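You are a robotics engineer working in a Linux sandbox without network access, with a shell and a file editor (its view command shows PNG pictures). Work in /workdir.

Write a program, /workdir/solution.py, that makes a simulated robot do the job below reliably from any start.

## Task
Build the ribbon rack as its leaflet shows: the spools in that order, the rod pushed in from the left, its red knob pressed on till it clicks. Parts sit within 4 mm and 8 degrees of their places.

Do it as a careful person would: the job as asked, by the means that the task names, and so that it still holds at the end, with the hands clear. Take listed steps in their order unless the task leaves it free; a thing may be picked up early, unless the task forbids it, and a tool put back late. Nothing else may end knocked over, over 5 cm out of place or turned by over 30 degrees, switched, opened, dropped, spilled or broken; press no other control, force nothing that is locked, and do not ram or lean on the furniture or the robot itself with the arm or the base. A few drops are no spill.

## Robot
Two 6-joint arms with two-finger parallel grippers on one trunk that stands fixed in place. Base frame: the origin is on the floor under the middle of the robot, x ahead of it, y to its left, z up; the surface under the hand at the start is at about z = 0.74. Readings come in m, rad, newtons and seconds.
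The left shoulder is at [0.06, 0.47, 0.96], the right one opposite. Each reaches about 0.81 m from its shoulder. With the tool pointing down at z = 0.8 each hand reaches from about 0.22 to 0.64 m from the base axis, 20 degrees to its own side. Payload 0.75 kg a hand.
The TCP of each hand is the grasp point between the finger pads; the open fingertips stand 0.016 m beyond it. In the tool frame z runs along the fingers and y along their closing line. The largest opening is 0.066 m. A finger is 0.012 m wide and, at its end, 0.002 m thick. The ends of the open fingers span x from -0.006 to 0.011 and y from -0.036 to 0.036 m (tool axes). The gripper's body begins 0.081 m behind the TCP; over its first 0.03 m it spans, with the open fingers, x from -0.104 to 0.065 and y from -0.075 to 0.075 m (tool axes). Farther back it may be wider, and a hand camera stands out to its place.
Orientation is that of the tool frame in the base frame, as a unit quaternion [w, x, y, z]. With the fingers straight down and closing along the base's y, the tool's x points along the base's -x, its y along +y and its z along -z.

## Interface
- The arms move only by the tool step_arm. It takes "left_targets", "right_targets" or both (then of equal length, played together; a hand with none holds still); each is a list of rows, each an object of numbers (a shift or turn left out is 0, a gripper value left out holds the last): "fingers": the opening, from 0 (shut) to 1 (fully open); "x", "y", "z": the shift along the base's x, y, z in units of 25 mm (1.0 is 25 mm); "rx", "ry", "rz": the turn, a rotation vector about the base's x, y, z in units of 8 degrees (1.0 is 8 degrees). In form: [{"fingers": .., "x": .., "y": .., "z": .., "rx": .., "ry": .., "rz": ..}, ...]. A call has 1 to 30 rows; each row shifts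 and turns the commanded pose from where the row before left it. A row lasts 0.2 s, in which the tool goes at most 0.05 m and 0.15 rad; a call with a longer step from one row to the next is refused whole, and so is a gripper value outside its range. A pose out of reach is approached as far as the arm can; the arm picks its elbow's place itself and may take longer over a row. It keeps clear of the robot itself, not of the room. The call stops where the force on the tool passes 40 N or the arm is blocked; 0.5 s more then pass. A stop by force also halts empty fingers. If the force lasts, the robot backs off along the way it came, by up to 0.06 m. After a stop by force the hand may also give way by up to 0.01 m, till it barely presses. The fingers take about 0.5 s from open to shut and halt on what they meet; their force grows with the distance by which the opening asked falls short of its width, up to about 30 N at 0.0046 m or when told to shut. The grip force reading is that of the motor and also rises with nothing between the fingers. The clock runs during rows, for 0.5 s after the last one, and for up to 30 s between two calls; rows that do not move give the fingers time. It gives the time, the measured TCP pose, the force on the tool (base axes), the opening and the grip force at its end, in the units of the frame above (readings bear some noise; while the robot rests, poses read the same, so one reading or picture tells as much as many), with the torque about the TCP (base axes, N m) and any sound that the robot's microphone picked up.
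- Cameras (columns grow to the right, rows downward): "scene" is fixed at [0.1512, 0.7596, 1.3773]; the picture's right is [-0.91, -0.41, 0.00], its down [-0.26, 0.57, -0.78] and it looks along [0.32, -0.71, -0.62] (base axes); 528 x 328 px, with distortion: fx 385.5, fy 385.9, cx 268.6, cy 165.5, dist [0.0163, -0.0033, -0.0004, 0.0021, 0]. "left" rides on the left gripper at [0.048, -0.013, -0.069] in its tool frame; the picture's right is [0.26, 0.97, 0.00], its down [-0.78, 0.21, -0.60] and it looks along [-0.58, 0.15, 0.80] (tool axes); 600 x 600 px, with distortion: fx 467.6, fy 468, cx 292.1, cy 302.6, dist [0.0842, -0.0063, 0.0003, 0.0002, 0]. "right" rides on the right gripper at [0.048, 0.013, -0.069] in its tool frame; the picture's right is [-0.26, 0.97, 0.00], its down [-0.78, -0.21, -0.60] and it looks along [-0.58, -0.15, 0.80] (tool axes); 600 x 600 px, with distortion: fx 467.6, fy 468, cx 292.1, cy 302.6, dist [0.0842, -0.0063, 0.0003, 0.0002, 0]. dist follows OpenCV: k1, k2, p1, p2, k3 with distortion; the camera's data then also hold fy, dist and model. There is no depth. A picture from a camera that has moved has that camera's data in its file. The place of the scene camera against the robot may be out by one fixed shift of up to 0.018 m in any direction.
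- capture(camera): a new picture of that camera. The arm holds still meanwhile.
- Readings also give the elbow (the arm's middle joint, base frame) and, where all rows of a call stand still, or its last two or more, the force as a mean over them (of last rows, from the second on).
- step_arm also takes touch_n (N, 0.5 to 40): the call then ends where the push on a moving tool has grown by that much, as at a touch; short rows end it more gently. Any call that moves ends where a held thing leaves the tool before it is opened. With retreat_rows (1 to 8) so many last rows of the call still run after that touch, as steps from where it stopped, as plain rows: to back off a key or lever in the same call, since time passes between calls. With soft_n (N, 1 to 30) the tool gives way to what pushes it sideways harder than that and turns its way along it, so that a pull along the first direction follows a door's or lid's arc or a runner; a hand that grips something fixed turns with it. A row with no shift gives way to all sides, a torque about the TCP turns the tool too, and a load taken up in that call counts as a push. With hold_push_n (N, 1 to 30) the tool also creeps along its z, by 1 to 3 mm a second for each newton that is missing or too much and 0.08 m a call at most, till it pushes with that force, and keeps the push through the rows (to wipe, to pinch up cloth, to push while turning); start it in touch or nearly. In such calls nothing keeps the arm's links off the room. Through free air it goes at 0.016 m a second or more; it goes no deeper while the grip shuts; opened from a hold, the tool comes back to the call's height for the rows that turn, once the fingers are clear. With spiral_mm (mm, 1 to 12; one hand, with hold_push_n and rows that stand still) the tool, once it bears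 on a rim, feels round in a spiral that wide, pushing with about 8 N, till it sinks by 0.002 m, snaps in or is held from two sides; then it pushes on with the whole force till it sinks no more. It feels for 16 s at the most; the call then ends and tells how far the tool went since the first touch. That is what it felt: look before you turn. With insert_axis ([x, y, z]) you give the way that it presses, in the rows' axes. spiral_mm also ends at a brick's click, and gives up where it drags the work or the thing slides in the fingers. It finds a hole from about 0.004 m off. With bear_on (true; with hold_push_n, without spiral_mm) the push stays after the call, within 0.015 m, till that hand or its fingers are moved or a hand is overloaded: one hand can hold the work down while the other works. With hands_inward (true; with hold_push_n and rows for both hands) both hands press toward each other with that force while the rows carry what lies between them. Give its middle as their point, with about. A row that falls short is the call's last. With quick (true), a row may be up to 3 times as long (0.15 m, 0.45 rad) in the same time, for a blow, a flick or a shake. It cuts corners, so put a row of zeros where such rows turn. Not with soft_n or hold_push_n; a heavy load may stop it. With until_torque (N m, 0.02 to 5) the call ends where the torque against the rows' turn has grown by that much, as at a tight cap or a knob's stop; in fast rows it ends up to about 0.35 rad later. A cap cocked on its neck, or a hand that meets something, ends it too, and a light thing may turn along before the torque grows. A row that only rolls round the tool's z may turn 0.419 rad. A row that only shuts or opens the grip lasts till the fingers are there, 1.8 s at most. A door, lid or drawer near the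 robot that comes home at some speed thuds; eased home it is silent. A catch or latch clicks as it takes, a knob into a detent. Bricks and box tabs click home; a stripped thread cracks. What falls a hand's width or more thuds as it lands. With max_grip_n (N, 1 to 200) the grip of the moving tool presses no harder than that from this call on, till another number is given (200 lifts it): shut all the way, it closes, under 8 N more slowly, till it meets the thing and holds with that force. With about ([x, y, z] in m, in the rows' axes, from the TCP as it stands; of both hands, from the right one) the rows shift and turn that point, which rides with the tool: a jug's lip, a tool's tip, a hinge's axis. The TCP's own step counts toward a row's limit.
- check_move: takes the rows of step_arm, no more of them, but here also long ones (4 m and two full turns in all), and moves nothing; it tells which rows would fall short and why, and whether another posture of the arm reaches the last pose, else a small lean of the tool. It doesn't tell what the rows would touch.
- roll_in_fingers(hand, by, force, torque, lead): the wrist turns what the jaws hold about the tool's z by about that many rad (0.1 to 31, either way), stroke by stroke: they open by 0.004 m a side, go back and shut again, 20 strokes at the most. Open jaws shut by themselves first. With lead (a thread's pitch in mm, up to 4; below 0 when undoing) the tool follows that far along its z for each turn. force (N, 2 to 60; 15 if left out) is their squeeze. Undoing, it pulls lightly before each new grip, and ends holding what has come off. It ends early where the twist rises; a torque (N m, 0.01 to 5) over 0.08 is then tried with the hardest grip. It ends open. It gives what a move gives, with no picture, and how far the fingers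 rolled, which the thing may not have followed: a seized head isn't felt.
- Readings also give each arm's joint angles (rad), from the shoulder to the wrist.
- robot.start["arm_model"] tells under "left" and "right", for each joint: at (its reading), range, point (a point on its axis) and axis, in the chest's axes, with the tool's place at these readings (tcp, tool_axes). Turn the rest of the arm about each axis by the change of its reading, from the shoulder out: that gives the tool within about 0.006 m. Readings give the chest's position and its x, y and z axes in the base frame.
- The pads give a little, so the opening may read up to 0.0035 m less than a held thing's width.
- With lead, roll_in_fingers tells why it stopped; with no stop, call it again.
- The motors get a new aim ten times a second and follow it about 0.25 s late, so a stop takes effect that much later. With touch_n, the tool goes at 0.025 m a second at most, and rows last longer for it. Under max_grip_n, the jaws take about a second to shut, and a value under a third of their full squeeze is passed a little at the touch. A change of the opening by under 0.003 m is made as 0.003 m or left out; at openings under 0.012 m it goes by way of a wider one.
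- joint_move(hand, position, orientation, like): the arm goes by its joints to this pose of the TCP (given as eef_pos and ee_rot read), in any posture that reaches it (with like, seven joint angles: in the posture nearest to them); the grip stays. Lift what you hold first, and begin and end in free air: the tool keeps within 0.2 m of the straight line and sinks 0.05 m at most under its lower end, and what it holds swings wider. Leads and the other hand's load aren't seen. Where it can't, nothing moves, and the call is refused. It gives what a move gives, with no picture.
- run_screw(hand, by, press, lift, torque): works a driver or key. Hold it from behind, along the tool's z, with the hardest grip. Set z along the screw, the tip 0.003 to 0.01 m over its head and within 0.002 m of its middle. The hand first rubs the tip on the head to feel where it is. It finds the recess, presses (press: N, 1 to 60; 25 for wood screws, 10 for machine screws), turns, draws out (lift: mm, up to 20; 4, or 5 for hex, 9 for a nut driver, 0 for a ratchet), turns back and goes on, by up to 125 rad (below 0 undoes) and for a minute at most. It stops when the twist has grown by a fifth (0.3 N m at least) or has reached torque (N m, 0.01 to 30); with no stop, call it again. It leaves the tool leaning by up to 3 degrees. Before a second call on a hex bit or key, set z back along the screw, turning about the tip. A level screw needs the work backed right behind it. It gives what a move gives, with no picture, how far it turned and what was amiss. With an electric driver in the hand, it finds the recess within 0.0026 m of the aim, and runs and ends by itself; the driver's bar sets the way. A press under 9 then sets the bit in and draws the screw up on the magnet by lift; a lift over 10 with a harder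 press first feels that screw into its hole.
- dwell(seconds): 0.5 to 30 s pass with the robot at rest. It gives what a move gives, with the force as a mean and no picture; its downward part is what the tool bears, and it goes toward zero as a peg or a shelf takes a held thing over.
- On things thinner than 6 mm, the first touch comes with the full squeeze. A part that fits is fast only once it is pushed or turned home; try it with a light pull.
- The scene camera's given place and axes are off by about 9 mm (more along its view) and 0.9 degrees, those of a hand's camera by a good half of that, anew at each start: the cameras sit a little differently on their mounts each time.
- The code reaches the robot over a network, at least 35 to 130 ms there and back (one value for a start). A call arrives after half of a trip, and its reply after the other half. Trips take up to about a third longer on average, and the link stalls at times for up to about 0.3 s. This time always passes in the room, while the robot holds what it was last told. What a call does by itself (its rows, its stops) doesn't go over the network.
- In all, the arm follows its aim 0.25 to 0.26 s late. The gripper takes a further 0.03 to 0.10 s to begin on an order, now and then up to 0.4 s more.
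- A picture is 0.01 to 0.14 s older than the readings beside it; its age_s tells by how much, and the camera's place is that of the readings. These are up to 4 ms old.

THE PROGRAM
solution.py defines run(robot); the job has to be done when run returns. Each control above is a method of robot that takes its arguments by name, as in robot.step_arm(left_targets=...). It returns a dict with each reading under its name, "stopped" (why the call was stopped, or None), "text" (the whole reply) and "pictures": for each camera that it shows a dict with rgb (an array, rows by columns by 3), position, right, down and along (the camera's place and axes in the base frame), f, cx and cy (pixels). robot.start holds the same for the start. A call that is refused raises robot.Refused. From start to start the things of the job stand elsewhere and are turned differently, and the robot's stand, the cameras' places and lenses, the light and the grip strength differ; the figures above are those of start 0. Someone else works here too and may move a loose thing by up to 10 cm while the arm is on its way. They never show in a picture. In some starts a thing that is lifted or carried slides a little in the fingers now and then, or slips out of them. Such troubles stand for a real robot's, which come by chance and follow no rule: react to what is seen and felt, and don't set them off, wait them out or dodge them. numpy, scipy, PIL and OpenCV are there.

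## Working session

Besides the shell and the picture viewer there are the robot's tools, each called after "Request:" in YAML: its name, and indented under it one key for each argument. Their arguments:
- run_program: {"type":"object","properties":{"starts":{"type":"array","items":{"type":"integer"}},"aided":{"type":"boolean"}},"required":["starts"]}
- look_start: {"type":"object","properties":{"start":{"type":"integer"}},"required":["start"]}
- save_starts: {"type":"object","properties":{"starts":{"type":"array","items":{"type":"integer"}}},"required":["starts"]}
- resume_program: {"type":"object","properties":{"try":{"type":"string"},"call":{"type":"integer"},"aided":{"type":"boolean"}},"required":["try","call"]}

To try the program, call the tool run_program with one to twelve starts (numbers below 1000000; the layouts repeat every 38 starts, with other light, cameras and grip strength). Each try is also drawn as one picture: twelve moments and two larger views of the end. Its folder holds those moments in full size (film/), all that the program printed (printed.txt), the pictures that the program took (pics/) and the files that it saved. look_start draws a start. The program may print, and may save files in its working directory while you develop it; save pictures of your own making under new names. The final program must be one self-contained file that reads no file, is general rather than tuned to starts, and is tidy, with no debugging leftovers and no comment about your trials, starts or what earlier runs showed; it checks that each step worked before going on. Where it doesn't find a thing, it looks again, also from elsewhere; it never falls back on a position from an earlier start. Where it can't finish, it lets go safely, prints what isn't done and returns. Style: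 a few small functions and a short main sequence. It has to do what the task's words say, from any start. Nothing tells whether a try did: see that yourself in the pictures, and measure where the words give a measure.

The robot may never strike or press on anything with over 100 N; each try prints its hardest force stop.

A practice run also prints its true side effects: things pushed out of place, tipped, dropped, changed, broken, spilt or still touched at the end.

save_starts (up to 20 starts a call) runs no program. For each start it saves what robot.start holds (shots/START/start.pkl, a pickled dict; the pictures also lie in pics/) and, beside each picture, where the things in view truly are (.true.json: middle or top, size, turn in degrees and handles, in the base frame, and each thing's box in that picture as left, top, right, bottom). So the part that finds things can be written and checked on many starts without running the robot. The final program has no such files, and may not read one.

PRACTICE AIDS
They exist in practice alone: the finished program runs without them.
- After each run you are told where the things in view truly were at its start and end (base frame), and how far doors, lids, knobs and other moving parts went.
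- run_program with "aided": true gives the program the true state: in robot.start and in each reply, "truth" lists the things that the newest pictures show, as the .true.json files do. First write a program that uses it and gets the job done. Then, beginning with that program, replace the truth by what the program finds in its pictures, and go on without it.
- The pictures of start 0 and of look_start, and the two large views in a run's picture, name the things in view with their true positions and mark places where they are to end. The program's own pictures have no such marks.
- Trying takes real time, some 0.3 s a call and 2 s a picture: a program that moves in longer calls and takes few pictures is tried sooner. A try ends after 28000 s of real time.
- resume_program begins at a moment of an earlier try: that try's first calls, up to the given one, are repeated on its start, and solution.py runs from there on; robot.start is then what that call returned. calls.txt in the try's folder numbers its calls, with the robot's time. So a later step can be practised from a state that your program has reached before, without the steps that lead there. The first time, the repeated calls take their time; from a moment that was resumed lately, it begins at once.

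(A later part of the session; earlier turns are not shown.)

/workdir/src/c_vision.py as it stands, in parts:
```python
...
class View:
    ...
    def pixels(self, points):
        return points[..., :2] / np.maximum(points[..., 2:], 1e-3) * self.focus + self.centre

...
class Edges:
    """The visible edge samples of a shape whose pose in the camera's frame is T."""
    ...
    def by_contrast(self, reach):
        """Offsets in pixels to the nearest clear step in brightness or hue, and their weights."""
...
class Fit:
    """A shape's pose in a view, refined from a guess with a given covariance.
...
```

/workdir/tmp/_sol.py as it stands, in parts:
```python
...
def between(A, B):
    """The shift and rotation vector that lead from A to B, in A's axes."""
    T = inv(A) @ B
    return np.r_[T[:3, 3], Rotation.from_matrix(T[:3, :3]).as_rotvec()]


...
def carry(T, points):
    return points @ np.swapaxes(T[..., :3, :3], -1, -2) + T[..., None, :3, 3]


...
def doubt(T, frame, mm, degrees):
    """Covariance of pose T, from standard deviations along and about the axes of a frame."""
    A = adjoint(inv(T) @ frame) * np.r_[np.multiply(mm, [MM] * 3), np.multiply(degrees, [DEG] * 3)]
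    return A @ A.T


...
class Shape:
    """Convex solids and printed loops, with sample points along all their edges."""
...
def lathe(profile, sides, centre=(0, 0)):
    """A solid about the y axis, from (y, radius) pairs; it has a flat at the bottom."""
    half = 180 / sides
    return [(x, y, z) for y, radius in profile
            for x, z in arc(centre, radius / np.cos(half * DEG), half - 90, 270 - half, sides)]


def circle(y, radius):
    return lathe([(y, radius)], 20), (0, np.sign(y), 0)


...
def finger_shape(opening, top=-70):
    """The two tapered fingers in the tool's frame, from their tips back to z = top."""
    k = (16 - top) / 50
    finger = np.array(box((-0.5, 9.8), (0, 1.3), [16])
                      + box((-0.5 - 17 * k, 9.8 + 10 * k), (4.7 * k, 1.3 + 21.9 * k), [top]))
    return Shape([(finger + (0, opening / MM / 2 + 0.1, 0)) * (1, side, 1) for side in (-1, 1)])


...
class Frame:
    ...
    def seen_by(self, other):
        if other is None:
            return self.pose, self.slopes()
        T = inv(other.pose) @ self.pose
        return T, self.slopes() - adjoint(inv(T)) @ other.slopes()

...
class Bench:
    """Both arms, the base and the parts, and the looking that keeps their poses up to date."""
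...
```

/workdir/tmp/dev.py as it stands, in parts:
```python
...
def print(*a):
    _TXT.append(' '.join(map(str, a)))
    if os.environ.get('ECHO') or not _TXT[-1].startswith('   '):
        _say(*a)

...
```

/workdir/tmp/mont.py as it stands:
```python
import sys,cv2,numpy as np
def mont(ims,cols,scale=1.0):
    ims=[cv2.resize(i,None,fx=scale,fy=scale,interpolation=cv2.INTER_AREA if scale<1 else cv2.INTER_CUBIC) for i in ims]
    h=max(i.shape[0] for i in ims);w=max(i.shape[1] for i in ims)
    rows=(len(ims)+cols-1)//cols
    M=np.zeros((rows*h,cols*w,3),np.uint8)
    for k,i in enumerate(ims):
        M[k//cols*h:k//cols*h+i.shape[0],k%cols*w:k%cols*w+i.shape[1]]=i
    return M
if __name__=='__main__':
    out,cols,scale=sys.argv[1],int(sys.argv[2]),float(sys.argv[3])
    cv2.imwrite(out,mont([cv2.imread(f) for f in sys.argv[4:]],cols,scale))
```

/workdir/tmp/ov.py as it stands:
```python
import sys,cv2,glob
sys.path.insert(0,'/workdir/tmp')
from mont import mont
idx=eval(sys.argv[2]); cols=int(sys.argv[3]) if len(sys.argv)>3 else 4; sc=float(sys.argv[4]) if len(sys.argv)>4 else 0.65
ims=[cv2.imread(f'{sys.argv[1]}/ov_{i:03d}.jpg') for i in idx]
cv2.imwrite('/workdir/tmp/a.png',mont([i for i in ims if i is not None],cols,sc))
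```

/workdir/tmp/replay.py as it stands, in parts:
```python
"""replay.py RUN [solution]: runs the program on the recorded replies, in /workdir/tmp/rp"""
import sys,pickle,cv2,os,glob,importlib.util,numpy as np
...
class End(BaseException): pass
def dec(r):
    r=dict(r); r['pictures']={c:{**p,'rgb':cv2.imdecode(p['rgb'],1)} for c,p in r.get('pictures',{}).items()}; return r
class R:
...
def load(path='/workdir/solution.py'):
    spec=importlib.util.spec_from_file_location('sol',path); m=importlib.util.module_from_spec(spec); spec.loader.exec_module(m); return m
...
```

```bash
cd /workdir; cut -c1-170 runs/015_start4/log.txt | grep -v "^   ov.* NO .*sh 0.0" | head -120; python3 tmp/ov.py runs/015_start4 "[2,3,4,5,7,9,11,12,14,16,17,18]" 4 0.65
```

```text
   == locate #0 t=0 rod
   ov0 #4 l knob             ok m 1.00 d 0.89 sh 0.42 step [ 2.9  0.3  1.8 -0.1 -0.3  0.2] at [404.  200.3 751. ] yaw 97.6 ERR [ 3.  -1.7  0. ] (yaw 170.0 tilt 90)
   ov0 #4 l rod              ok m 0.96 d 0.94 sh 1.00 step [-0.   0.   0.2 -0.1  0.   0. ] at [284.2 212.2 747.8] yaw 74.6 ERR [ 3.2 -0.8 -0.2] (yaw 76.0 tilt 92)
leg left 4.3 False
   == grasp #4 t=536 left rod w 0.022 tcp [310. 305. 764.] yaw -105 tilt 23 lean -0
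   ov1 #6 l base             ok m 0.69 d 0.45 sh 0.21 step [ 5.6  0.7  3.3 -0.2 -0.3  0.4] at [446.   -6.3 761.5] yaw 89.9 ERR [ 3.  -1.3 -0.5] (yaw -90.0 tilt 0)
   ov1 #6 l rod              ok m 0.92 d 0.90 sh 1.00 step [-2.2  1.2 -0.3 -0.   0.1 -0.3] at [282.1 214.6 747.7] yaw 74.1 ERR [ 1.1  1.6 -0.3] (yaw 76.0 tilt 92)
   ov2 #8 l rod              ok m 0.85 d 0.90 sh 1.00 step [-0.3 -0.5 -0.7 -0.1  0.1 -0.1] at [281.5 214.2 747.7] yaw 73.9 ERR [ 0.5  1.2 -0.3] (yaw 76.0 tilt 92)
   settle 2 calls, left over [ 0.4 -0.1 -0.1 -0.1  0.1  0.2]
   settle 4 calls, left over [ 0.2 -1.4  0.6  0.1 -0.1 -0. ]
   gripped 0.0211
   ov3 #18 l base             ok m 1.00 d 1.00 sh 0.13 step [-5.8 -0.6 -2.7  0.1  0.4 -0.5] at [445.9  -6.1 761.5] yaw 89.9 ERR [ 2.9 -1.1 -0.5] (yaw -90.0 tilt 0)
   ov3 #18 l left end plate   ok m 0.75 d 0.91 sh 0.35 step [-0.2 -0.   0.3 -0.  -0.1 -0. ] at [439.5  78.6 778.4] yaw 90.0 ERR [ 2.5 -1.4 -0.6] (yaw -90.0 tilt 0)
   ov3 #18 l right end plate  ok m 0.80 d 0.94 sh 0.20 step [-0.8 -0.1 -0.5  0.1 -0.2 -0.2] at [439.5 -91.  778.3] yaw 90.0 ERR [ 2.5 -1.  -0.7] (yaw -90.0 tilt 0)
   ov3 #18 l pink spool       ok m 0.86 d 1.00 sh 0.36 step [ 0.1 -0.1 -0.2  0.  -0.  -0. ] at [458.2  48.1 790.6] yaw 89.9 ERR [ 3.2 -0.9 -0.4] (yaw -180.0 tilt 90)
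   ov3 #18 l yellow spool     NO m 0.02 d 0.63 sh 0.47 step [0.  0.  0.2 0.  0.  0. ] at [458.   11.3 790.6] yaw 89.9 ERR [ 3.  -0.7 -0.4] (yaw 0.0 tilt 90)
   ov3 #18 l teal spool       NO m 0.04 d 0.76 sh 0.41 step [-0.  -0.   0.2 -0.   0.   0. ] at [458.2 -23.2 790.5] yaw 89.8 ERR [ 3.2 -1.2 -0.5] (yaw 0.0 tilt 90)
   ov3 #18 l purple spool     NO m 0.01 d 0.68 sh 0.45 step [ 0.1 -0.   0.4 -0.1  0.   0. ] at [458.  -60.3 790.4] yaw 89.9 ERR [ 3.  -1.3 -0.6] (yaw 0.0 tilt 90)
   ov3 #18 l rod              NO m 0.30 d 0.81 sh 0.91 step [-0.1 -0.3  0.1  2.1  0.   0.4] at [462.2 213.6 807.5] yaw 90.3 ERR [ 3.2  1.6 -0.5] (yaw -62.0 tilt 90)
   settle 4 calls, left over [ 0.4 -2.6  1.3  0.4  0.   0.1]
   ov4 #23 l base             ok m 0.90 d 1.00 sh 0.19 step [ 0.1 -0.   0.  -0.  -0.  -0. ] at [445.9  -6.  761.5] yaw 89.9 ERR [ 2.9 -1.  -0.5] (yaw -90.0 tilt 0)
   ov4 #23 l left end plate   ok m 0.81 d 0.91 sh 0.37 step [ 0.1 -0.   0.1 -0.  -0.  -0. ] at [439.6  78.6 778.5] yaw 89.9 ERR [ 2.6 -1.4 -0.5] (yaw -90.0 tilt 0)
   ov4 #23 l right end plate  ok m 0.76 d 0.87 sh 0.18 step [-0.  -0.  -0.1  0.   0.  -0. ] at [439.5 -91.  778.3] yaw 90.0 ERR [ 2.5 -1.  -0.7] (yaw -90.0 tilt 0)
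   ov4 #23 l pink spool       ok m 0.62 d 0.77 sh 0.34 step [ 0. -0. -0.  0.  0.  0.] at [458.2  48.1 790.6] yaw 89.9 ERR [ 3.2 -0.9 -0.4] (yaw -180.0 tilt 90)
   ov4 #23 l yellow spool     NO m 0.00 d 0.48 sh 0.37 step [-0.   0.1  0.2 -0.   0.   0. ] at [458.   11.3 790.6] yaw 89.9 ERR [ 3.  -0.7 -0.4] (yaw 0.0 tilt 90)
   ov4 #23 l purple spool     NO m 0.00 d 0.84 sh 0.40 step [ 0.  -0.   0.7 -0.2  0.   0. ] at [458.  -60.3 790.4] yaw 89.9 ERR [ 3.  -1.3 -0.6] (yaw 0.0 tilt 90)
   ov4 #23 l rod              NO m 0.37 d 0.79 sh 0.92 step [-0.  -0.5 -0.1  3.4  0.   0.5] at [460.4 200.4 791.9] yaw 90.3 ERR [ 3.4  1.4 -0.1] (yaw -171.0 tilt 90)
   settle 4 calls, left over [ 0.2  0.7 -0.4 -0.2  0.  -0.2]
entry [ -0.7 199.7  -0.3  -0.    0.   -0.3]
   ov5 #29 l base             ok m 0.95 d 1.00 sh 0.17 step [-0.5 -0.2 -0.1 -0.   0.  -0. ] at [445.7  -6.1 761.5] yaw 89.9 ERR [ 2.7 -1.1 -0.5] (yaw -90.0 tilt 0)
   ov5 #29 l left end plate   ok m 0.79 d 0.97 sh 0.37 step [ 0.1 -0.2  0.1 -0.  -0.1 -0.1] at [439.4  78.5 778.5] yaw 89.9 ERR [ 2.4 -1.5 -0.5] (yaw -90.0 tilt 0)
   ov5 #29 l right end plate  ok m 0.79 d 0.96 sh 0.18 step [-0. -0.  0.  0.  0.  0.] at [439.1 -91.2 778.3] yaw 89.9 ERR [ 2.1 -1.2 -0.7] (yaw -90.0 tilt 0)
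   ov5 #29 l pink spool       ok m 0.79 d 0.87 sh 0.34 step [ 0.  -0.  -0.1  0.1  0.   0. ] at [458.   47.9 790.6] yaw 89.8 ERR [ 3.  -1.1 -0.4] (yaw -180.0 tilt 90)
   ov5 #29 l yellow spool     NO m 0.00 d 0.59 sh 0.40 step [-0.   0.1  0.1 -0.  -0.   0. ] at [457.8  11.1 790.6] yaw 89.8 ERR [ 2.8 -0.9 -0.4] (yaw 0.0 tilt 90)
   ov5 #29 l teal spool       NO m 0.00 d 0.67 sh 0.21 step [ 0.  -0.  -0.1  0.  -0.   0. ] at [458.  -23.4 790.5] yaw 89.8 ERR [ 3.  -1.4 -0.5] (yaw 0.0 tilt 90)
   ov5 #29 l purple spool     NO m 0.00 d 0.83 sh 0.43 step [ 0.   0.   0.7 -0.2  0.   0. ] at [457.7 -60.5 790.4] yaw 89.8 ERR [ 2.7 -1.5 -0.6] (yaw 0.0 tilt 90)
   ov5 #29 l rod              NO m 0.27 d 0.85 sh 0.85 step [-0.1 -0.3  0.1  1.6  0.   0.2] at [457.6 172.7 791.3] yaw 90.2 ERR [3.6 1.7 0.3] (yaw -167.0 tilt 90)
175 [ -1.2 176.    0.7  -0.1   0.2   0.3] at [445.7  -6.2 761.5] yaw 89.9 ERR [ 2.7 -1.2 -0.5] (yaw -90.0 tilt 0)
   ov6 #31 l base             ok m 0.95 d 1.00 sh 0.13 step [-0.3 -0.2 -0.1 -0.   0.  -0. ] at [445.5  -6.3 761.5] yaw 89.8 ERR [ 2.5 -1.3 -0.5] (yaw -90.0 tilt 0)
   ov6 #31 l left end plate   ok m 0.71 d 0.97 sh 0.35 step [ 0.1 -0.1  0.  -0.  -0.1 -0.1] at [439.4  78.3 778.6] yaw 89.8 ERR [ 2.4 -1.7 -0.4] (yaw -90.0 tilt 0)
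   ov6 #31 l right end plate  ok m 0.84 d 0.93 sh 0.18 step [ 0.2 -0.  -0.   0.   0.   0.1] at [439.1 -91.4 778.3] yaw 90.0 ERR [ 2.1 -1.4 -0.7] (yaw -90.0 tilt 0)
   ov6 #31 l pink spool       ok m 0.85 d 0.93 sh 0.34 step [ 0.  -0.  -0.   0.1  0.   0. ] at [458.   47.7 790.6] yaw 89.9 ERR [ 3.  -1.3 -0.4] (yaw -180.0 tilt 90)
   ov6 #31 l yellow spool     NO m 0.06 d 0.71 sh 0.41 step [-0.   0.1  0.1  0.  -0.   0. ] at [457.8  10.8 790.6] yaw 89.8 ERR [ 2.8 -1.2 -0.4] (yaw 0.0 tilt 90)
   ov6 #31 l teal spool       NO m 0.00 d 0.73 sh 0.32 step [ 0.1 -0.   0.1 -0.   0.   0. ] at [457.9 -23.7 790.5] yaw 89.8 ERR [ 2.9 -1.7 -0.5] (yaw 0.0 tilt 90)
   ov6 #31 l purple spool     NO m 0.01 d 0.84 sh 0.45 step [-0.1  0.   0.7 -0.2 -0.  -0. ] at [457.7 -60.7 790.4] yaw 89.8 ERR [ 2.7 -1.7 -0.6] (yaw 0.0 tilt 90)
   ov6 #31 l rod              ok m 0.80 d 0.88 sh 0.72 step [-0.1 -0.3  0.2  2.3  0.   0.3] at [457.8 136.8 787.1] yaw 90.2 ERR [ 2.8  0.8 -3.9] (yaw -165.0 tilt 90)
140 [ -0.9 140.2   0.3   2.1   0.1   0.4] at [445.6  -6.5 761.5] yaw 89.9 ERR [ 2.6 -1.5 -0.5] (yaw -90.0 tilt 0)
   ov7 #33 l left end plate   ok m 0.91 d 1.00 sh 0.35 step [-0.5 -0.8  0.4 -0.  -0.1  0.1] at [438.8  77.6 778.6] yaw 90.0 ERR [ 2.8 -1.4 -0.4] (yaw -90.0 tilt 2)
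   ov7 #33 l right end plate  ok m 0.84 d 0.96 sh 0.18 step [ 0.  -0.1 -0.1  0.   0.   0. ] at [438.9 -92.1 778.3] yaw 90.1 ERR [ 1.9 -2.1 -0.7] (yaw -90.0 tilt 0)
   ov7 #33 l pink spool       NO m 0.17 d 0.56 sh 0.34 step [ 0.  -0.  -0.1  0.   0.  -0. ] at [457.5  47.  790.6] yaw 90.0 ERR [ 2.5 -2.  -0.4] (yaw -180.0 tilt 90)
   ov7 #33 l yellow spool     NO m 0.00 d 0.34 sh 0.33 step [ 0.1 -0.1 -0.3 -0.   0.  -0. ] at [457.4  10.2 790.6] yaw 89.9 ERR [ 2.4 -0.8 -2.4] (yaw 13.0 tilt 97)
   ov7 #33 l teal spool       NO m 0.00 d 0.67 sh 0.21 step [ 0.  -0.  -0.3  0.   0.   0. ] at [457.6 -24.3 790.5] yaw 89.9 ERR [ 2.6 -2.3 -0.5] (yaw 0.0 tilt 90)
   ov7 #33 l purple spool     NO m 0.16 d 0.93 sh 0.38 step [-0.  -0.   0.5 -0.3 -0.   0. ] at [457.4 -61.4 790.4] yaw 90.0 ERR [ 2.4 -2.4 -0.6] (yaw 0.0 tilt 90)
   ov7 #33 l rod              ok m 0.88 d 0.88 sh 0.61 step [-0.1  0.1  0.1  0.6  0.   0. ] at [457.  104.  787.2] yaw 90.0 ERR [ 3.   1.  -3.8] (yaw -92.0 tilt 88)
105 [ -0.5 108.1  -1.7   0.9  -0.1   0. ] at [445.3  -7.1 761.5] yaw 90.0 ERR [ 2.3 -2.1 -0.5] (yaw -90.0 tilt 0)
   ov8 #35 l left end plate   ok m 0.86 d 0.99 sh 0.30 step [-0.2 -1.1  0.2 -0.  -0.1 -0. ] at [438.6  76.7 778.6] yaw 90.0 ERR [ 2.6 -2.3 -0.4] (yaw -90.0 tilt 2)
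   ov8 #35 l right end plate  ok m 0.76 d 0.91 sh 0.18 step [-0.1 -0.2 -0.3  0.   0.  -0.1] at [438.8 -93.2 778.3] yaw 90.0 ERR [ 1.8 -3.2 -0.7] (yaw -90.0 tilt 0)
   ov8 #35 l pink spool       ok m 0.93 d 0.68 sh 0.38 step [-0.   0.1  0.3 -0.1 -0.   0. ] at [457.3  46.1 790.7] yaw 89.9 ERR [ 2.3 -2.9 -0.3] (yaw -180.0 tilt 90)
   ov8 #35 l yellow spool     NO m 0.40 d 0.76 sh 0.40 step [ 0.1  0.  -0.1 -0.1  0.  -0. ] at [457.2   9.3 790.7] yaw 89.9 ERR [ 2.2 -2.7 -0.3] (yaw 0.0 tilt 90)
   ov8 #35 l teal spool       NO m 0.00 d 0.00 sh 0.22 step [ 0. -0. -0.  0.  0.  0.] at [457.4 -25.3 790.5] yaw 89.9 ERR [ 2.4 -0.3 -2.5] (yaw 36.0 tilt 97)
   ov8 #35 l purple spool     NO m 0.02 d 1.00 sh 0.41 step [ 0.  -0.   0.4 -0.2 -0.  -0. ] at [457.2 -62.3 790.4] yaw 89.9 ERR [ 2.2 -3.3 -0.6] (yaw 0.0 tilt 90)
   ov8 #35 l rod              ok m 0.91 d 0.81 sh 0.48 step [-0.   0.  -0.1  1.8 -0.  -0. ] at [456.8  66.7 788.7] yaw 90.0 ERR [ 2.8  1.7 -4.3] (yaw -62.0 tilt 89)
70 [-0.4 71.7  0.8  1.5  0.1 -0. ] at [445.1  -8.1 761.5] yaw 90.0 ERR [ 2.1 -3.1 -0.5] (yaw -90.0 tilt 0)
   ov9 #37 l base             ok m 0.61 d 0.99 sh 0.18 step [-0.2  2.1 -0.4 -0.1 -0.  -0. ] at [444.9  -6.3 761.5] yaw 89.9 ERR [ 1.9 -1.3 -0.5] (yaw -90.0 tilt 0)
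   ov9 #37 l left end plate   ok m 0.90 d 1.00 sh 0.24 step [-0.  -0.1 -0.2 -0.   0.   0. ] at [438.6  78.2 778.6] yaw 89.9 ERR [ 2.6 -1.8 -0.4] (yaw -90.0 tilt 0)
   ov9 #37 l right end plate  NO m 0.29 d 0.82 sh 0.15 step [-0.2 -0.   0.   0.   0.  -0. ] at [438.5 -91.4 778.3] yaw 90.0 ERR [ 1.5 -1.4 -0.7] (yaw -90.0 tilt 0)
   ov9 #37 l pink spool       ok m 0.64 d 0.78 sh 0.40 step [ 0.1  0.1  0.2 -0.  -0.   0.1] at [457.2  47.9 790.8] yaw 89.9 ERR [ 2.2 -1.1 -0.2] (yaw -180.0 tilt 90)
   ov9 #37 l yellow spool     NO m 0.33 d 0.94 sh 0.42 step [-0.1  0.   0.3 -0.  -0.   0. ] at [457.   11.1 790.7] yaw 89.9 ERR [ 2.  -1.9 -0.3] (yaw 0.0 tilt 90)
   ov9 #37 l teal spool       NO m 0.29 d 0.43 sh 0.33 step [ 0.1  0.   0.  -0.1 -0.   0.1] at [457.2 -23.5 790.5] yaw 89.9 ERR [ 2.2  1.5 -1.5] (yaw 23.0 tilt 94)
   ov9 #37 l rod              ok m 0.67 d 0.75 sh 0.35 step [ 0.  -0.4 -0.4 -2.2 -0.  -0. ] at [456.   29.9 793.8] yaw 89.6 ERR [2.  0.9 1.8] (yaw -72.0 tilt 89)
35 [-0.5 33.1 -0.2 -2.2  0.3 -0.4] at [444.9  -6.3 761.5] yaw 90.0 ERR [ 1.9 -1.3 -0.5] (yaw -90.0 tilt 0)
   ov10 #39 l base             ok m 0.68 d 0.97 sh 0.20 step [-0.1  0.4 -0.2 -0.1  0.  -0.2] at [444.9  -5.9 761.5] yaw 89.8 ERR [ 1.9 -0.9 -0.5] (yaw -90.0 tilt 0)
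   ov10 #39 l left end plate   ok m 0.97 d 0.98 sh 0.19 step [ 0.1 -0.1 -0.1 -0.  -0.  -0. ] at [438.8  78.6 778.6] yaw 89.7 ERR [ 2.8 -1.4 -0.4] (yaw -90.0 tilt 0)
   ov10 #39 l right end plate  ok m 0.89 d 0.79 sh 0.15 step [ 0.1  0.   0.1 -0.  -0.   0. ] at [438.4 -90.9 778.3] yaw 89.9 ERR [ 1.4  0.1 -0.7] (yaw -90.0 tilt 2)
   ov10 #39 l measuring bar    ok m 0.68 d 0.79 sh 0.15 step [-0.3  0.   0.1  0.2  0.1  0.4] at [405.4  -6.7 775.3] yaw 90.0 ERR [ 2.4 -0.7 -0.7] (yaw -90.0 tilt 0)
   ov10 #39 l pink spool       ok m 0.93 d 0.96 sh 0.38 step [ 0.1  0.   0.2  0.   0.  -0. ] at [457.3  48.2 790.8] yaw 89.8 ERR [ 2.3 -0.8 -0.2] (yaw -180.0 tilt 90)
   ov10 #39 l yellow spool     NO m 0.53 d 0.94 sh 0.39 step [ 0.   0.   0.3  0.  -0.   0. ] at [457.1  11.4 790.7] yaw 89.8 ERR [ 2.1 -1.6 -0.3] (yaw 0.0 tilt 90)
   ov10 #39 l teal spool       NO m 0.46 d 0.63 sh 0.35 step [-0.   0.  -0.3 -0.1  0.  -0. ] at [457.2 -23.1 790.5] yaw 89.8 ERR [ 2.2 -0.1 -0.5] (yaw -1.0 tilt 90)
   ov10 #39 l purple spool     NO m 0.36 d 0.76 sh 0.47 step [ 0.3 -0.   0.6 -0.  -0.   0.1] at [456.9 -60.1 790.4] yaw 89.8 ERR [ 1.9 -1.1 -0.6] (yaw 0.0 tilt 90)
   ov10 #39 l rod              ok m 0.85 d 0.73 sh 0.31 step [ 0.  -0.   0.  -0.9 -0.  -0. ] at [456.7   4.9 794. ] yaw 90.1 ERR [1.7 0.9 3. ] (yaw 14.0 tilt 90)
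10 [-0.8  7.8  1.5 -1.2  0.   0.2] at [444.9  -5.9 761.5] yaw 89.9 ERR [ 1.9 -0.9 -0.5] (yaw -90.0 tilt 0)
   ov11 #41 l base             ok m 0.68 d 0.94 sh 0.19 step [-0.2 -0.  -0.2 -0.1  0.  -0.1] at [444.9  -5.8 761.5] yaw 89.7 ERR [ 1.9 -0.8 -0.5] (yaw -90.0 tilt 0)
   ov11 #41 l left end plate   ok m 1.00 d 1.00 sh 0.20 step [-0.  -0.1  0.2 -0.  -0.   0. ] at [438.7  78.8 778.6] yaw 89.7 ERR [ 2.7 -0.2 -0.4] (yaw -90.0 tilt 1)
   ov11 #41 l right end plate  ok m 0.89 d 0.82 sh 0.15 step [ 0.2  0.  -0.1  0.  -0.   0.1] at [438.3 -90.9 778.3] yaw 89.9 ERR [ 1.3  0.1 -0.7] (yaw -90.0 tilt 2)
   ov11 #41 l measuring bar    ok m 0.74 d 0.84 sh 0.14 step [-0.1 -0.  -0.   0.1  0.1  0.1] at [405.4  -6.7 775.3] yaw 90.1 ERR [ 2.4 -0.7 -0.7] (yaw -90.0 tilt 0)
   ov11 #41 l pink spool       ok m 0.80 d 0.87 sh 0.38 step [ 0.2  0.   0.   0.   0.  -0. ] at [457.3  48.2 790.8] yaw 89.8 ERR [ 2.3 -0.8 -0.2] (yaw -180.0 tilt 90)
   ov11 #41 l yellow spool     ok m 0.62 d 0.96 sh 0.42 step [ 0.1  0.   0.2  0.  -0.   0. ] at [457.1  11.4 790.8] yaw 89.8 ERR [ 2.1 -1.6 -0.2] (yaw 0.0 tilt 90)
   ov11 #41 l teal spool       NO m 0.36 d 0.56 sh 0.38 step [ 0.   0.  -0.3  0.1  0.   0. ] at [457.2 -23.1 790.6] yaw 89.8 ERR [ 2.2 -0.1 -0.4] (yaw -1.0 tilt 90)
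   ov11 #41 l purple spool     NO m 0.50 d 0.88 sh 0.48 step [ 0.1 -0.1  0.7 -0.3  0.   0. ] at [457.  -60.1 790.5] yaw 89.8 ERR [ 2.  -1.1 -0.5] (yaw 0.0 tilt 90)
   ov11 #41 l rod              ok m 0.67 d 0.73 sh 0.30 step [ 0.   0.   0.1 -1.2 -0.  -0. ] at [457.4  -1.6 793.2] yaw 89.8 ERR [2.4 1.4 2.2] (yaw 2.0 tilt 90)
-1 [ 0.3  1.2  1.1 -1.  -0.2 -0.1] at [444.9  -5.9 761.5] yaw 89.9 ERR [ 1.9 -0.9 -0.5] (yaw -90.0 tilt 0)
   ov12 #46 l base             ok m 0.90 d 0.98 sh 0.32 step [-0.4  0.1 -0.  -0.1  0.  -0.1] at [444.9  -5.8 761.5] yaw 89.8 ERR [ 1.9 -0.8 -0.5] (yaw -90.0 tilt 0)
   ov12 #46 l rod              ok m 0.98 d 0.71 sh 0.37 step [-0.1  0.7  0.5  0.4 -0.  -0.5] at [456.2  -2.1 790.3] yaw 89.3 ERR [ 1.2 -0.1 -0.7] (yaw 0.0 tilt 90)
   == locate #46 t=596 knob
   ov13 #48 l rod              ok m 0.85 d 0.72 sh 0.23 step [-0.2 -0.3  0.1 -0.1 -0.  -0.1] at [456.1  -2.1 790.3] yaw 89.3 ERR [ 1.1 -0.1 -0.7] (yaw 0.0 tilt 90)
   ov13 #48 l knob             ok m 0.99 d 0.79 sh 1.00 step [-0.   0.   0.3  0.   0.  -0. ] at [403.6 201.3 751. ] yaw 97.9 ERR [ 2.6 -0.7  0. ] (yaw 170.0 tilt 90)
   ov14 #50 l knob             ok m 0.97 d 0.93 sh 1.00 step [-0.   0.1  0.3 -0.   0.   0.3] at [403.7 202.6 751. ] yaw -82.3 ERR [2.7 0.6 0. ] (yaw 170.0 tilt 90)
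leg left 5.2 True
   == grasp #50 t=605 left knob w 0.022 tcp [404. 202. 764.] yaw -82 tilt 20 lean 0
   ov15 #52 l base             ok m 0.96 d 0.92 sh 0.40 step [ 1.1  0.5 -1.2 -0.   0.1  0.1] at [444.9  -5.7 761.5] yaw 89.8 ERR [ 1.9 -0.7 -0.5] (yaw -90.0 tilt 0)
   ov15 #52 l knob             ok m 1.00 d 0.82 sh 1.00 step [-0.4 -0.5  0.2  0.   0.   0.1] at [403.5 202.  751.1] yaw 97.8 ERR [ 2.5 -0.   0.1] (yaw 170.0 tilt 90)
   ov16 #54 l base             ok m 0.88 d 0.96 sh 0.20 step [-0.1 -0.4  0.3 -0.  -0.  -0.1] at [444.9  -5.7 761.4] yaw 89.8 ERR [ 1.9 -0.7 -0.6] (yaw -90.0 tilt 0)
   ov16 #54 l knob             ok m 1.00 d 0.83 sh 1.00 step [ 0.1  0.   0.1 -0.   0.   0.1] at [403.6 202.1 751.1] yaw 97.9 ERR [2.6 0.1 0.1] (yaw 170.0 tilt 90)
   settle 4 calls, left over [-0.4  1.8 -0.3 -0.4 -0.1 -0. ]
   settle 4 calls, left over [-0.7 -0.5  0.   0.1 -0.1 -0. ]
   gripped 0.0214
   == put #64 t=625 left knob tcp [340.  20. 764.] yaw -90 tilt 20 lean -0
   ov17 #66 l base             ok m 0.68 d 1.00 sh 0.13 step [-0.5  0.2  0.2 -0.   0.   0.1] at [444.9  -5.5 761.4] yaw 89.7 ERR [ 1.9 -0.5 -0.6] (yaw -90.0 tilt 0)
   ov17 #66 l measuring bar    ok m 1.00 d 1.00 sh 0.29 step [-0.1 -0.2 -0.2 -0.1 -0.3  0.1] at [405.4  -6.3 775.2] yaw 90.0 ERR [ 2.4 -1.3 -0.8] (yaw -90.0 tilt 0)
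   ov17 #66 l knob             ok m 0.68 d 0.78 sh 0.77 step [ 0.  -0.1  0.1 -0.5  0.   0.1] at [340.1  18.  808.2] yaw 89.6 ERR [2.1 2.  1.2] (yaw -29.0 tilt 90)
   settle 4 calls, left over [ 1.6 -2.1 -0.3  0.2  0.4 -0.2]
   ov18 #71 l knob             ok m 0.71 d 0.80 sh 0.78 step [-0.   0.1  0.1  0.1 -0.  -0. ] at [341.1  18.9 757.3] yaw 89.9 ERR [2.1 1.9 1.3] (yaw 26.0 tilt 90)
   settle 4 calls, left over [ 0.6  0.1  0.8 -0.   0.3 -0.2]
   down [-0.1 -1.   1.4 -0.3 -0.1 -0.2]
   ov19 #81 l base             ok m 0.72 d 0.98 sh 0.23 step [ 0.3  0.1  0.2 -0.  -0.  -0. ] at [445.   -5.5 761.4] yaw 89.7 ERR [ 2.  -0.5 -0.6] (yaw -90.0 tilt 0)
   ov19 #81 l knob             ok m 1.00 d 0.82 sh 1.00 step [-0.6 -1.   0.3  0.   0.  -0.4] at [339.6  19.1 751.1] yaw 89.6 ERR [1.6 1.1 0.1] (yaw 161.0 tilt 90)
leg right 2.0 False
```

View /workdir/tmp/a.png

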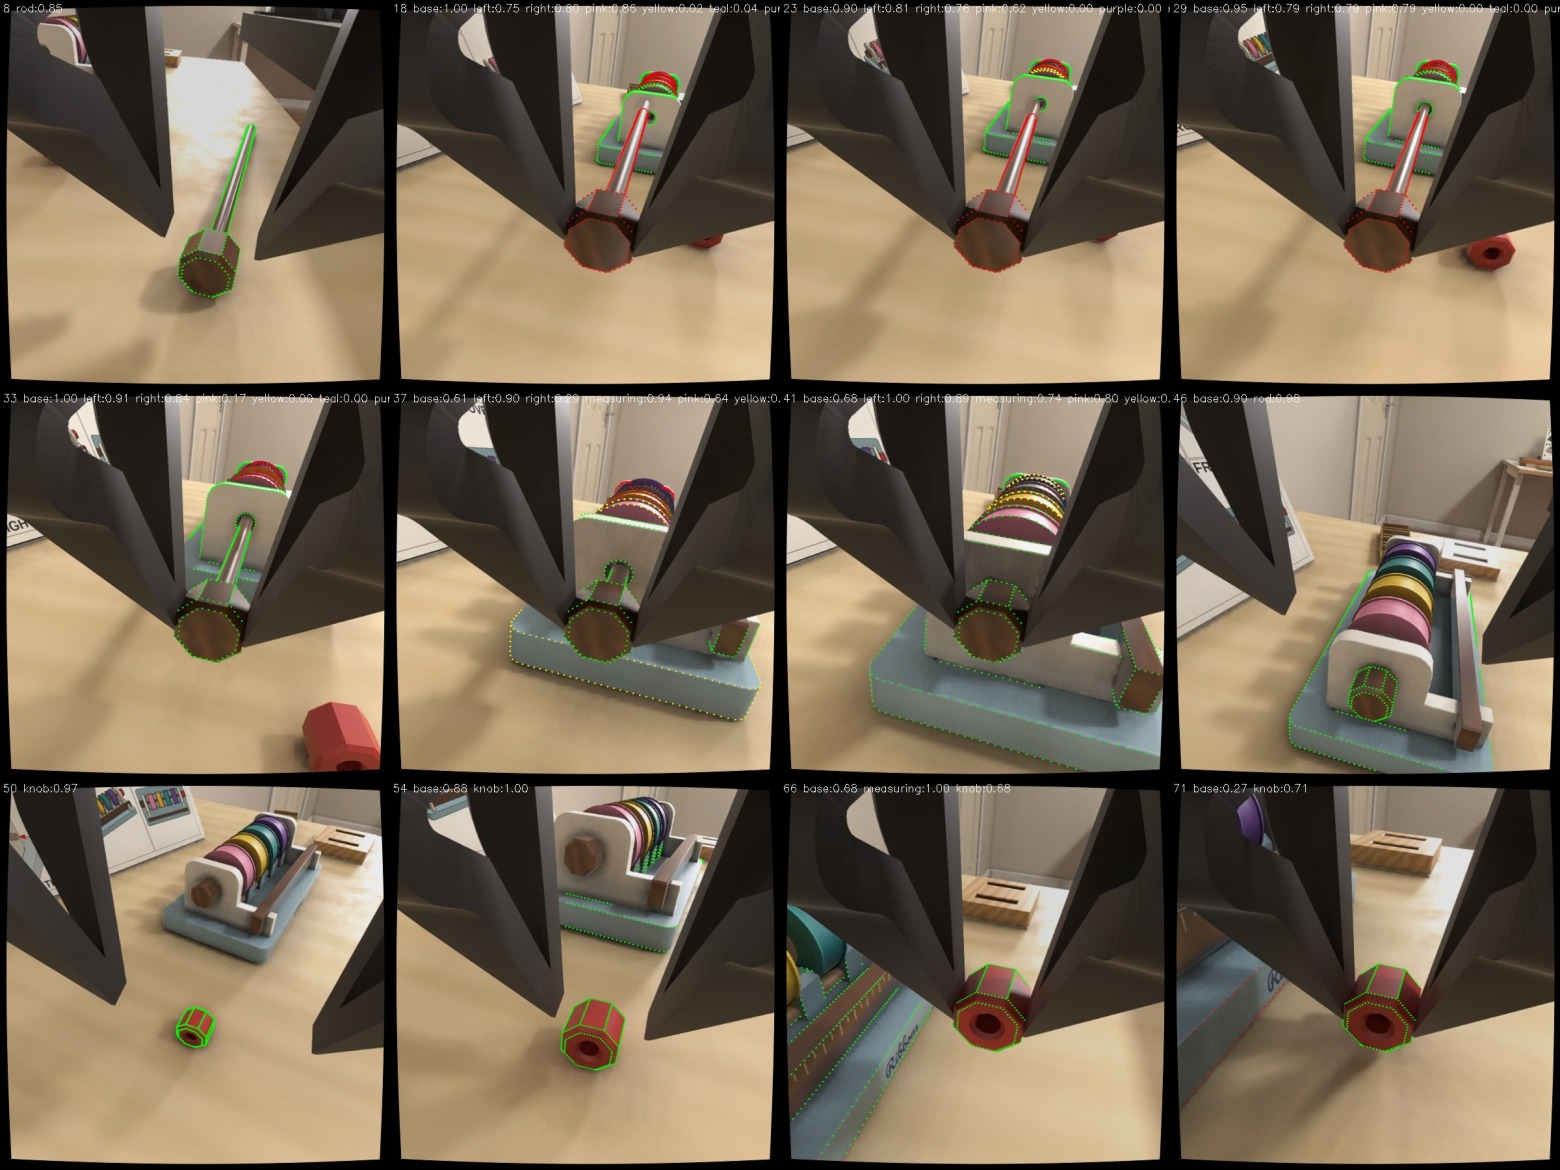

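```bash
cd /workdir; python3 - <<'EOF'
import pickle,sys,cv2,numpy as np
sys.path.insert(0,'tmp')
from replay import dec
from mont import mont
L=pickle.load(open('runs/015_start4/log.pkl','rb'))
ims=[]
for i,(x,y) in ((8,(385,215)),(18,(385,175)),(23,(385,175)),(29,(385,175))):
    im=dec(L[i][2])['pictures']['left']['rgb'][::-1,::-1,::-1]
    ims.append(cv2.resize(im[y-45:y+55,x-45:x+45],None,fx=4.2,fy=4.2,interpolation=cv2.INTER_CUBIC))
for i in (8,18,23,41):
    im=dec(L[i][2])['pictures']['left']['rgb'][::-1,::-1,::-1]
    x,y=322,(400 if i==8 else 350)
    ims.append(cv2.resize(np.clip(im[y-100:y+100,x-90:x+90]*1.5,0,255).astype(np.uint8),None,fx=2.1,fy=2.1,interpolation=cv2.INTER_CUBIC))
cv2.imwrite('tmp/a.png',mont(ims,4,1))
EOF
```

```text
(no output)
```

View /workdir/tmp/a.png

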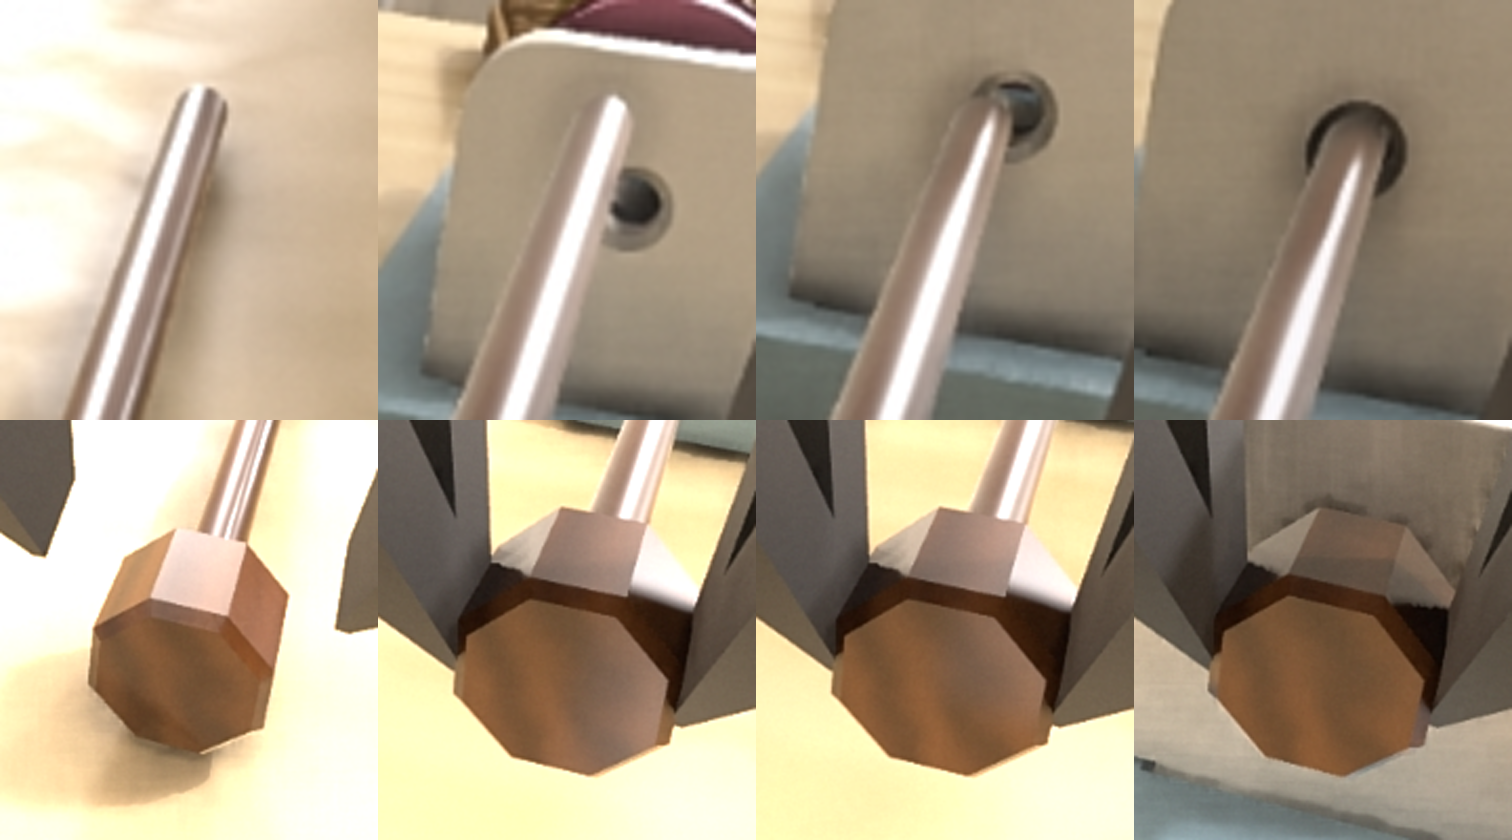

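```bash
cd /workdir; cat > tmp/zoom.py <<'EOF'
"""zoom.py RUN 'calls' partindex point(mm) halfsize : replays and shows zoomed crops with the fitted outline"""
import sys,pickle,cv2,os,numpy as np
sys.path.insert(0,'/workdir/tmp')
import replay
from mont import mont
run=os.path.abspath(sys.argv[1]); calls=eval(sys.argv[2]); name=sys.argv[3]; pt=np.array(eval(sys.argv[4]))*1e-3; half=float(sys.argv[5])*1e-3
L=pickle.load(open(run+'/log.pkl','rb')); m=replay.load()
os.chdir('/workdir/tmp/rp')
ims=[]
obs=m.Bench.observe
def o(b,arm,view,part,*a,**k):
    f=obs(b,arm,view,part,*a,**k)
    if view.n in calls and part.name==name and f.share:
        p=m.carry(f.pose,pt[None]); c=view.pixels(p)[0]; s=200/(half*view.focus[0]/p[0,2])
        M=np.array([[-s,0,200+s*c[0]],[0,-s,200+s*c[1]]])
        im=cv2.warpAffine(np.clip(view.rgb[...,::-1]*1.3,0,255).astype(np.uint8),M,(400,400),flags=cv2.INTER_CUBIC)
        im2=im.copy()
        for u in m.Edges(view,part.kind.shape,f.pose,[]).pixels: cv2.circle(im2,tuple(np.int32((M@np.r_[u,1])*8)),10,(0,255,0),-1,cv2.LINE_AA,3)
        cv2.putText(im2,str(view.n),(4,18),0,.6,(255,255,255),2)
        ims.extend([im,im2])
    if view.n>max(calls): raise replay.End()
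    return f
m.Bench.observe=o
try: m.run(replay.R(L))
except replay.End: pass
cv2.imwrite('/workdir/tmp/a.png',mont(ims,4,0.95))
EOF
python3 tmp/zoom.py runs/015_start4 "[4,6,8,18,46,48]" rod "(0,0,0)" 22 >/dev/null
```

```text
(no output)
```

View /workdir/tmp/a.png

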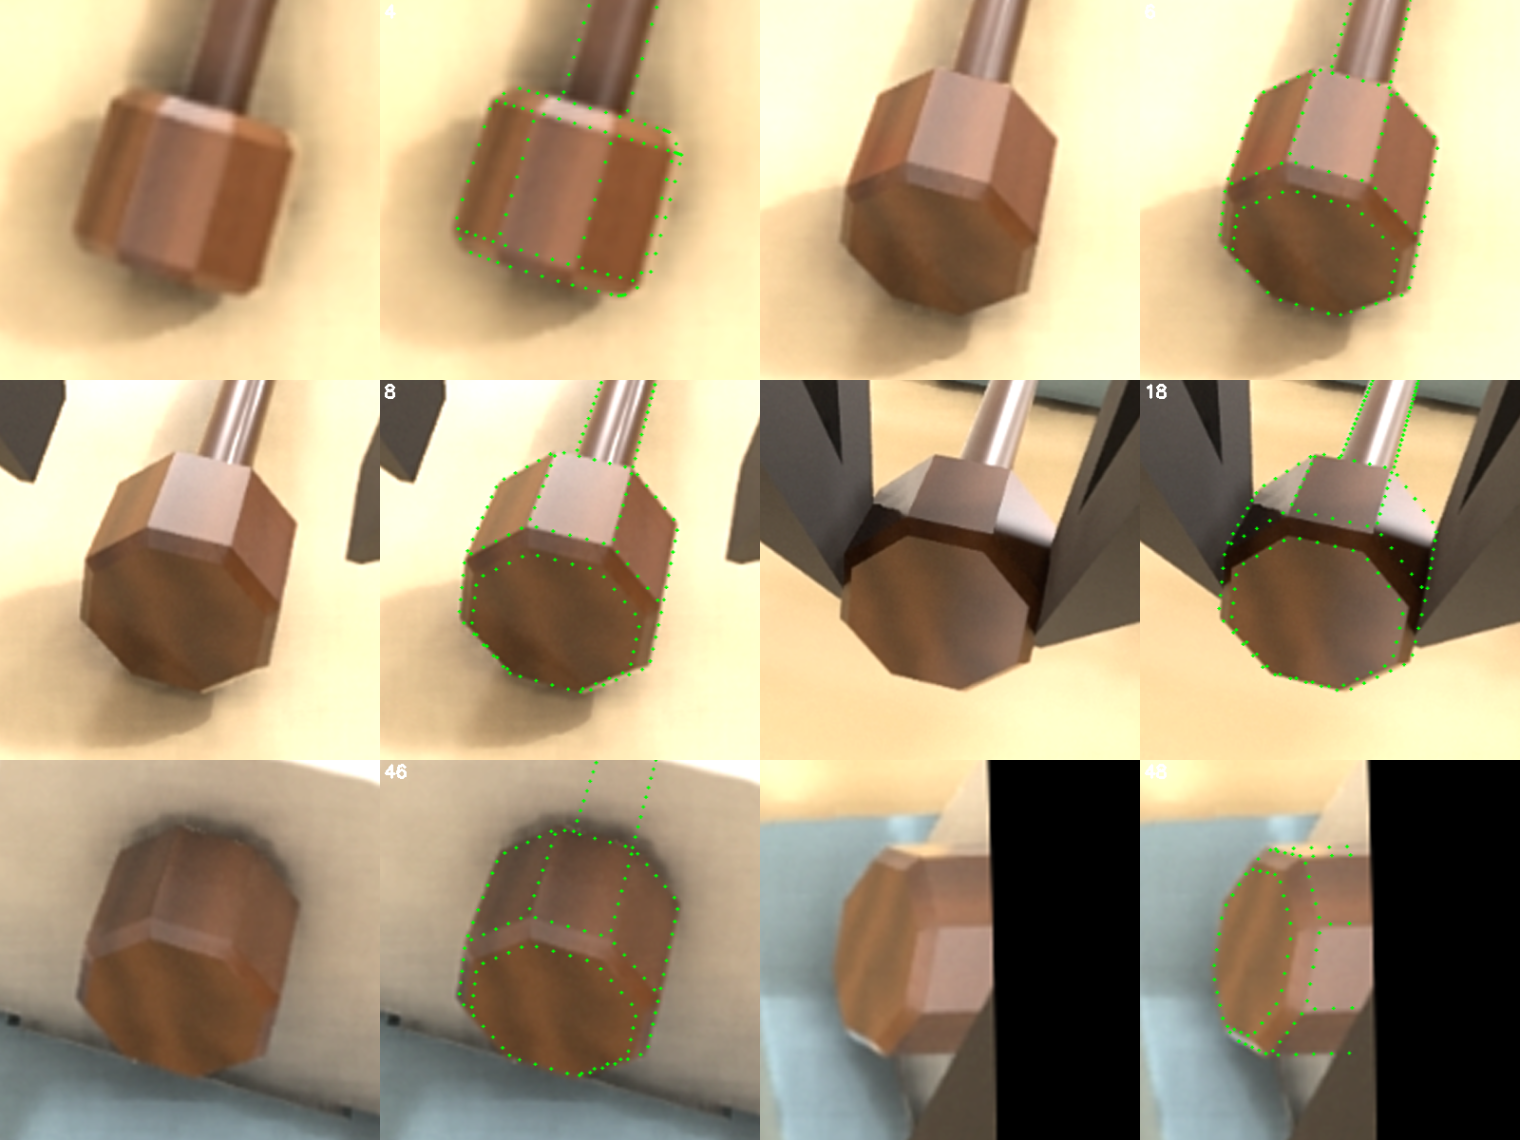

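```bash
cd /workdir; cat > tmp/dims.py <<'EOF'
import sys,pickle,cv2,os,numpy as np,itertools
sys.path.insert(0,'/workdir/tmp')
import replay
L=pickle.load(open('/workdir/runs/015_start4/log.pkl','rb')); m=replay.load()
os.chdir('/workdir/tmp/rp')
S={'rod':[],'knob':[]}
obs=m.Bench.observe
def o(b,arm,view,part,*a,**k):
    g=part.seen_by(arm.camera)[0] if part.name in S else None
    f=obs(b,arm,view,part,*a,**k)
    if part.name in S and view.n in (4,6,8,18,23,50,52,54,66,71,81) and f.share>.6:
        S[part.name].append((view,g,[(m.finger_shape(arm.opening),np.linalg.inv(arm.camera.pose)@arm.pose)]))
    return f
m.Bench.observe=o
m._say=lambda *a:0
try: m.run(replay.R(L))
except replay.End: pass
m.Fit.__init__=m._fit_init
def score(shape,name,col):
    out=[];st=[]
    for view,g,scr in S[name]:
        f=m.Fit(view,shape,col,g,m.doubt(g,g,1,(1.5,0.2,1)),scr)
        e=m.Edges(view,shape,f.pose,scr); off,w=e.by_contrast(1)
        r=np.minimum(abs(off)/e.zoom,1.5); out.append((r*w).sum()/w.sum()); st.append(m.between(g,f.pose)[3]*57.3)
    return np.mean(out),np.round(out,2),np.round(st,1)
def octo(h,c,r=11): return m.lathe([(-h,r-c),(c-h,r),(h-c,r),(h,r-c)],8)
for h,c in itertools.product((8,8.5,9,9.5),(1,1.5,2)):
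    print('head',h,c,*score(m.Shape([octo(h,c)],gap=1),'rod','brown'))
for h,c in itertools.product((9.5,10,10.5),(1,1.5,2)):
    print('knob',h,c,*score(m.Shape([octo(h,c)],gap=1),'knob','red'))
for r in (3.5,3.8,4):
    print('shaft',r,*score(m.Shape([octo(9,1.5),m.lathe([(-9,r),(-198.5,r),(-201,1.8)],12)]),'rod','brown'))
EOF
python3 tmp/dims.py
```

```text
head 8 1 0.5609210774655937 [0.73 0.5  0.6  0.5  0.48] [ 0.3 -0.4 -1.3 -1.4 -1.3]
head 8 1.5 0.4878010594948936 [0.63 0.43 0.47 0.46 0.46] [-1.  -0.2 -1.3 -1.  -0.9]
head 8 2 0.6556282433107503 [0.49 0.47 0.64 0.83 0.84] [-0.8 -0.1 -0.9  0.9  0.9]
head 8.5 1 0.672372971443847 [0.78 0.6  0.79 0.6  0.59] [-0.7  0.3 -0.4 -0.7 -0.7]
head 8.5 1.5 0.44954893201071755 [0.67 0.32 0.42 0.42 0.41] [-0.5 -0.4 -0.9 -0.5 -0.4]
head 8.5 2 0.7049260876399007 [0.59 0.6  0.67 0.82 0.84] [ 0.6 -0.4 -1.3  0.4  0.1]
head 9 1 0.7456575741399057 [0.81 0.69 0.74 0.75 0.74] [-0.1  0.2 -1.  -0.5 -0.5]
head 9 1.5 0.5560837186812132 [0.66 0.45 0.57 0.56 0.54] [-0.3  0.4 -0.3  0.2  0.2]
head 9 2 0.5428206658693506 [0.48 0.48 0.62 0.57 0.56] [-0.5 -0.4 -1.  -0.9 -0.9]
head 9.5 1 0.676979735294735 [0.84 0.6  0.76 0.6  0.58] [-0.2 -0.  -1.1 -1.5 -1.5]
head 9.5 1.5 0.6019777737071582 [0.92 0.45 0.49 0.58 0.57] [-0.   0.2 -0.8 -0.2 -0.1]
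head 9.5 2 0.6910577181742914 [0.73 0.62 0.75 0.68 0.67] [-0.1  0.3 -0.4 -0.3 -0.2]
knob 9.5 1 0.5788418437246236 [0.55 0.53 0.54 0.61 0.65 0.59] [ 0.5 -0.9  0.2  0.   0.5 -0.6]
knob 9.5 1.5 0.317040204082085 [0.33 0.33 0.28 0.29 0.28 0.38] [ 0.4 -0.2 -0.4 -0.3  0.2 -0.1]
knob 9.5 2 0.6408110918024236 [0.58 0.69 0.65 0.65 0.6  0.68] [-0.3 -0.  -0.4 -0.8 -0.6 -0.1]
knob 10 1 0.7519507329924359 [0.79 0.76 0.62 0.8  0.81 0.72] [ 0.2  0.3 -0.   0.5  0.6  0.8]
knob 10 1.5 0.46933152457173266 [0.49 0.49 0.39 0.46 0.49 0.5 ] [-0.7  0.9  0.5  0.6  1.   1.1]
knob 10 2 0.49503944847966896 [0.44 0.51 0.49 0.51 0.52 0.5 ] [-0.6  0.5 -0.3 -0.4  0.   0.3]
knob 10.5 1 0.577818889727835 [0.66 0.63 0.56 0.57 0.58 0.47] [ 0.5 -0.8 -0.3 -0.9 -0.5 -0.3]
knob 10.5 1.5 0.45056995296075736 [0.68 0.38 0.38 0.46 0.35 0.46] [-1.   0.4  0.1  0.   0.1  0.7]
knob 10.5 2 0.6668992378399773 [0.67 0.69 0.6  0.69 0.7  0.65] [-0.8  0.8  0.5  0.4  0.8  1. ]
shaft 3.5 0.4944355918599371 [0.35 0.51 0.58 0.54 0.48] [-0.2 -0.  -0.2 -0.1  0.4]
shaft 3.8 0.5979485233067441 [0.45 0.5  0.63 0.71 0.7 ] [-0.4 -0.  -0.1  0.6  0.5]
shaft 4 0.6301072345429277 [0.66 0.54 0.75 0.7  0.5 ] [-0.4  0.  -0.1  0.6  0. ]
```

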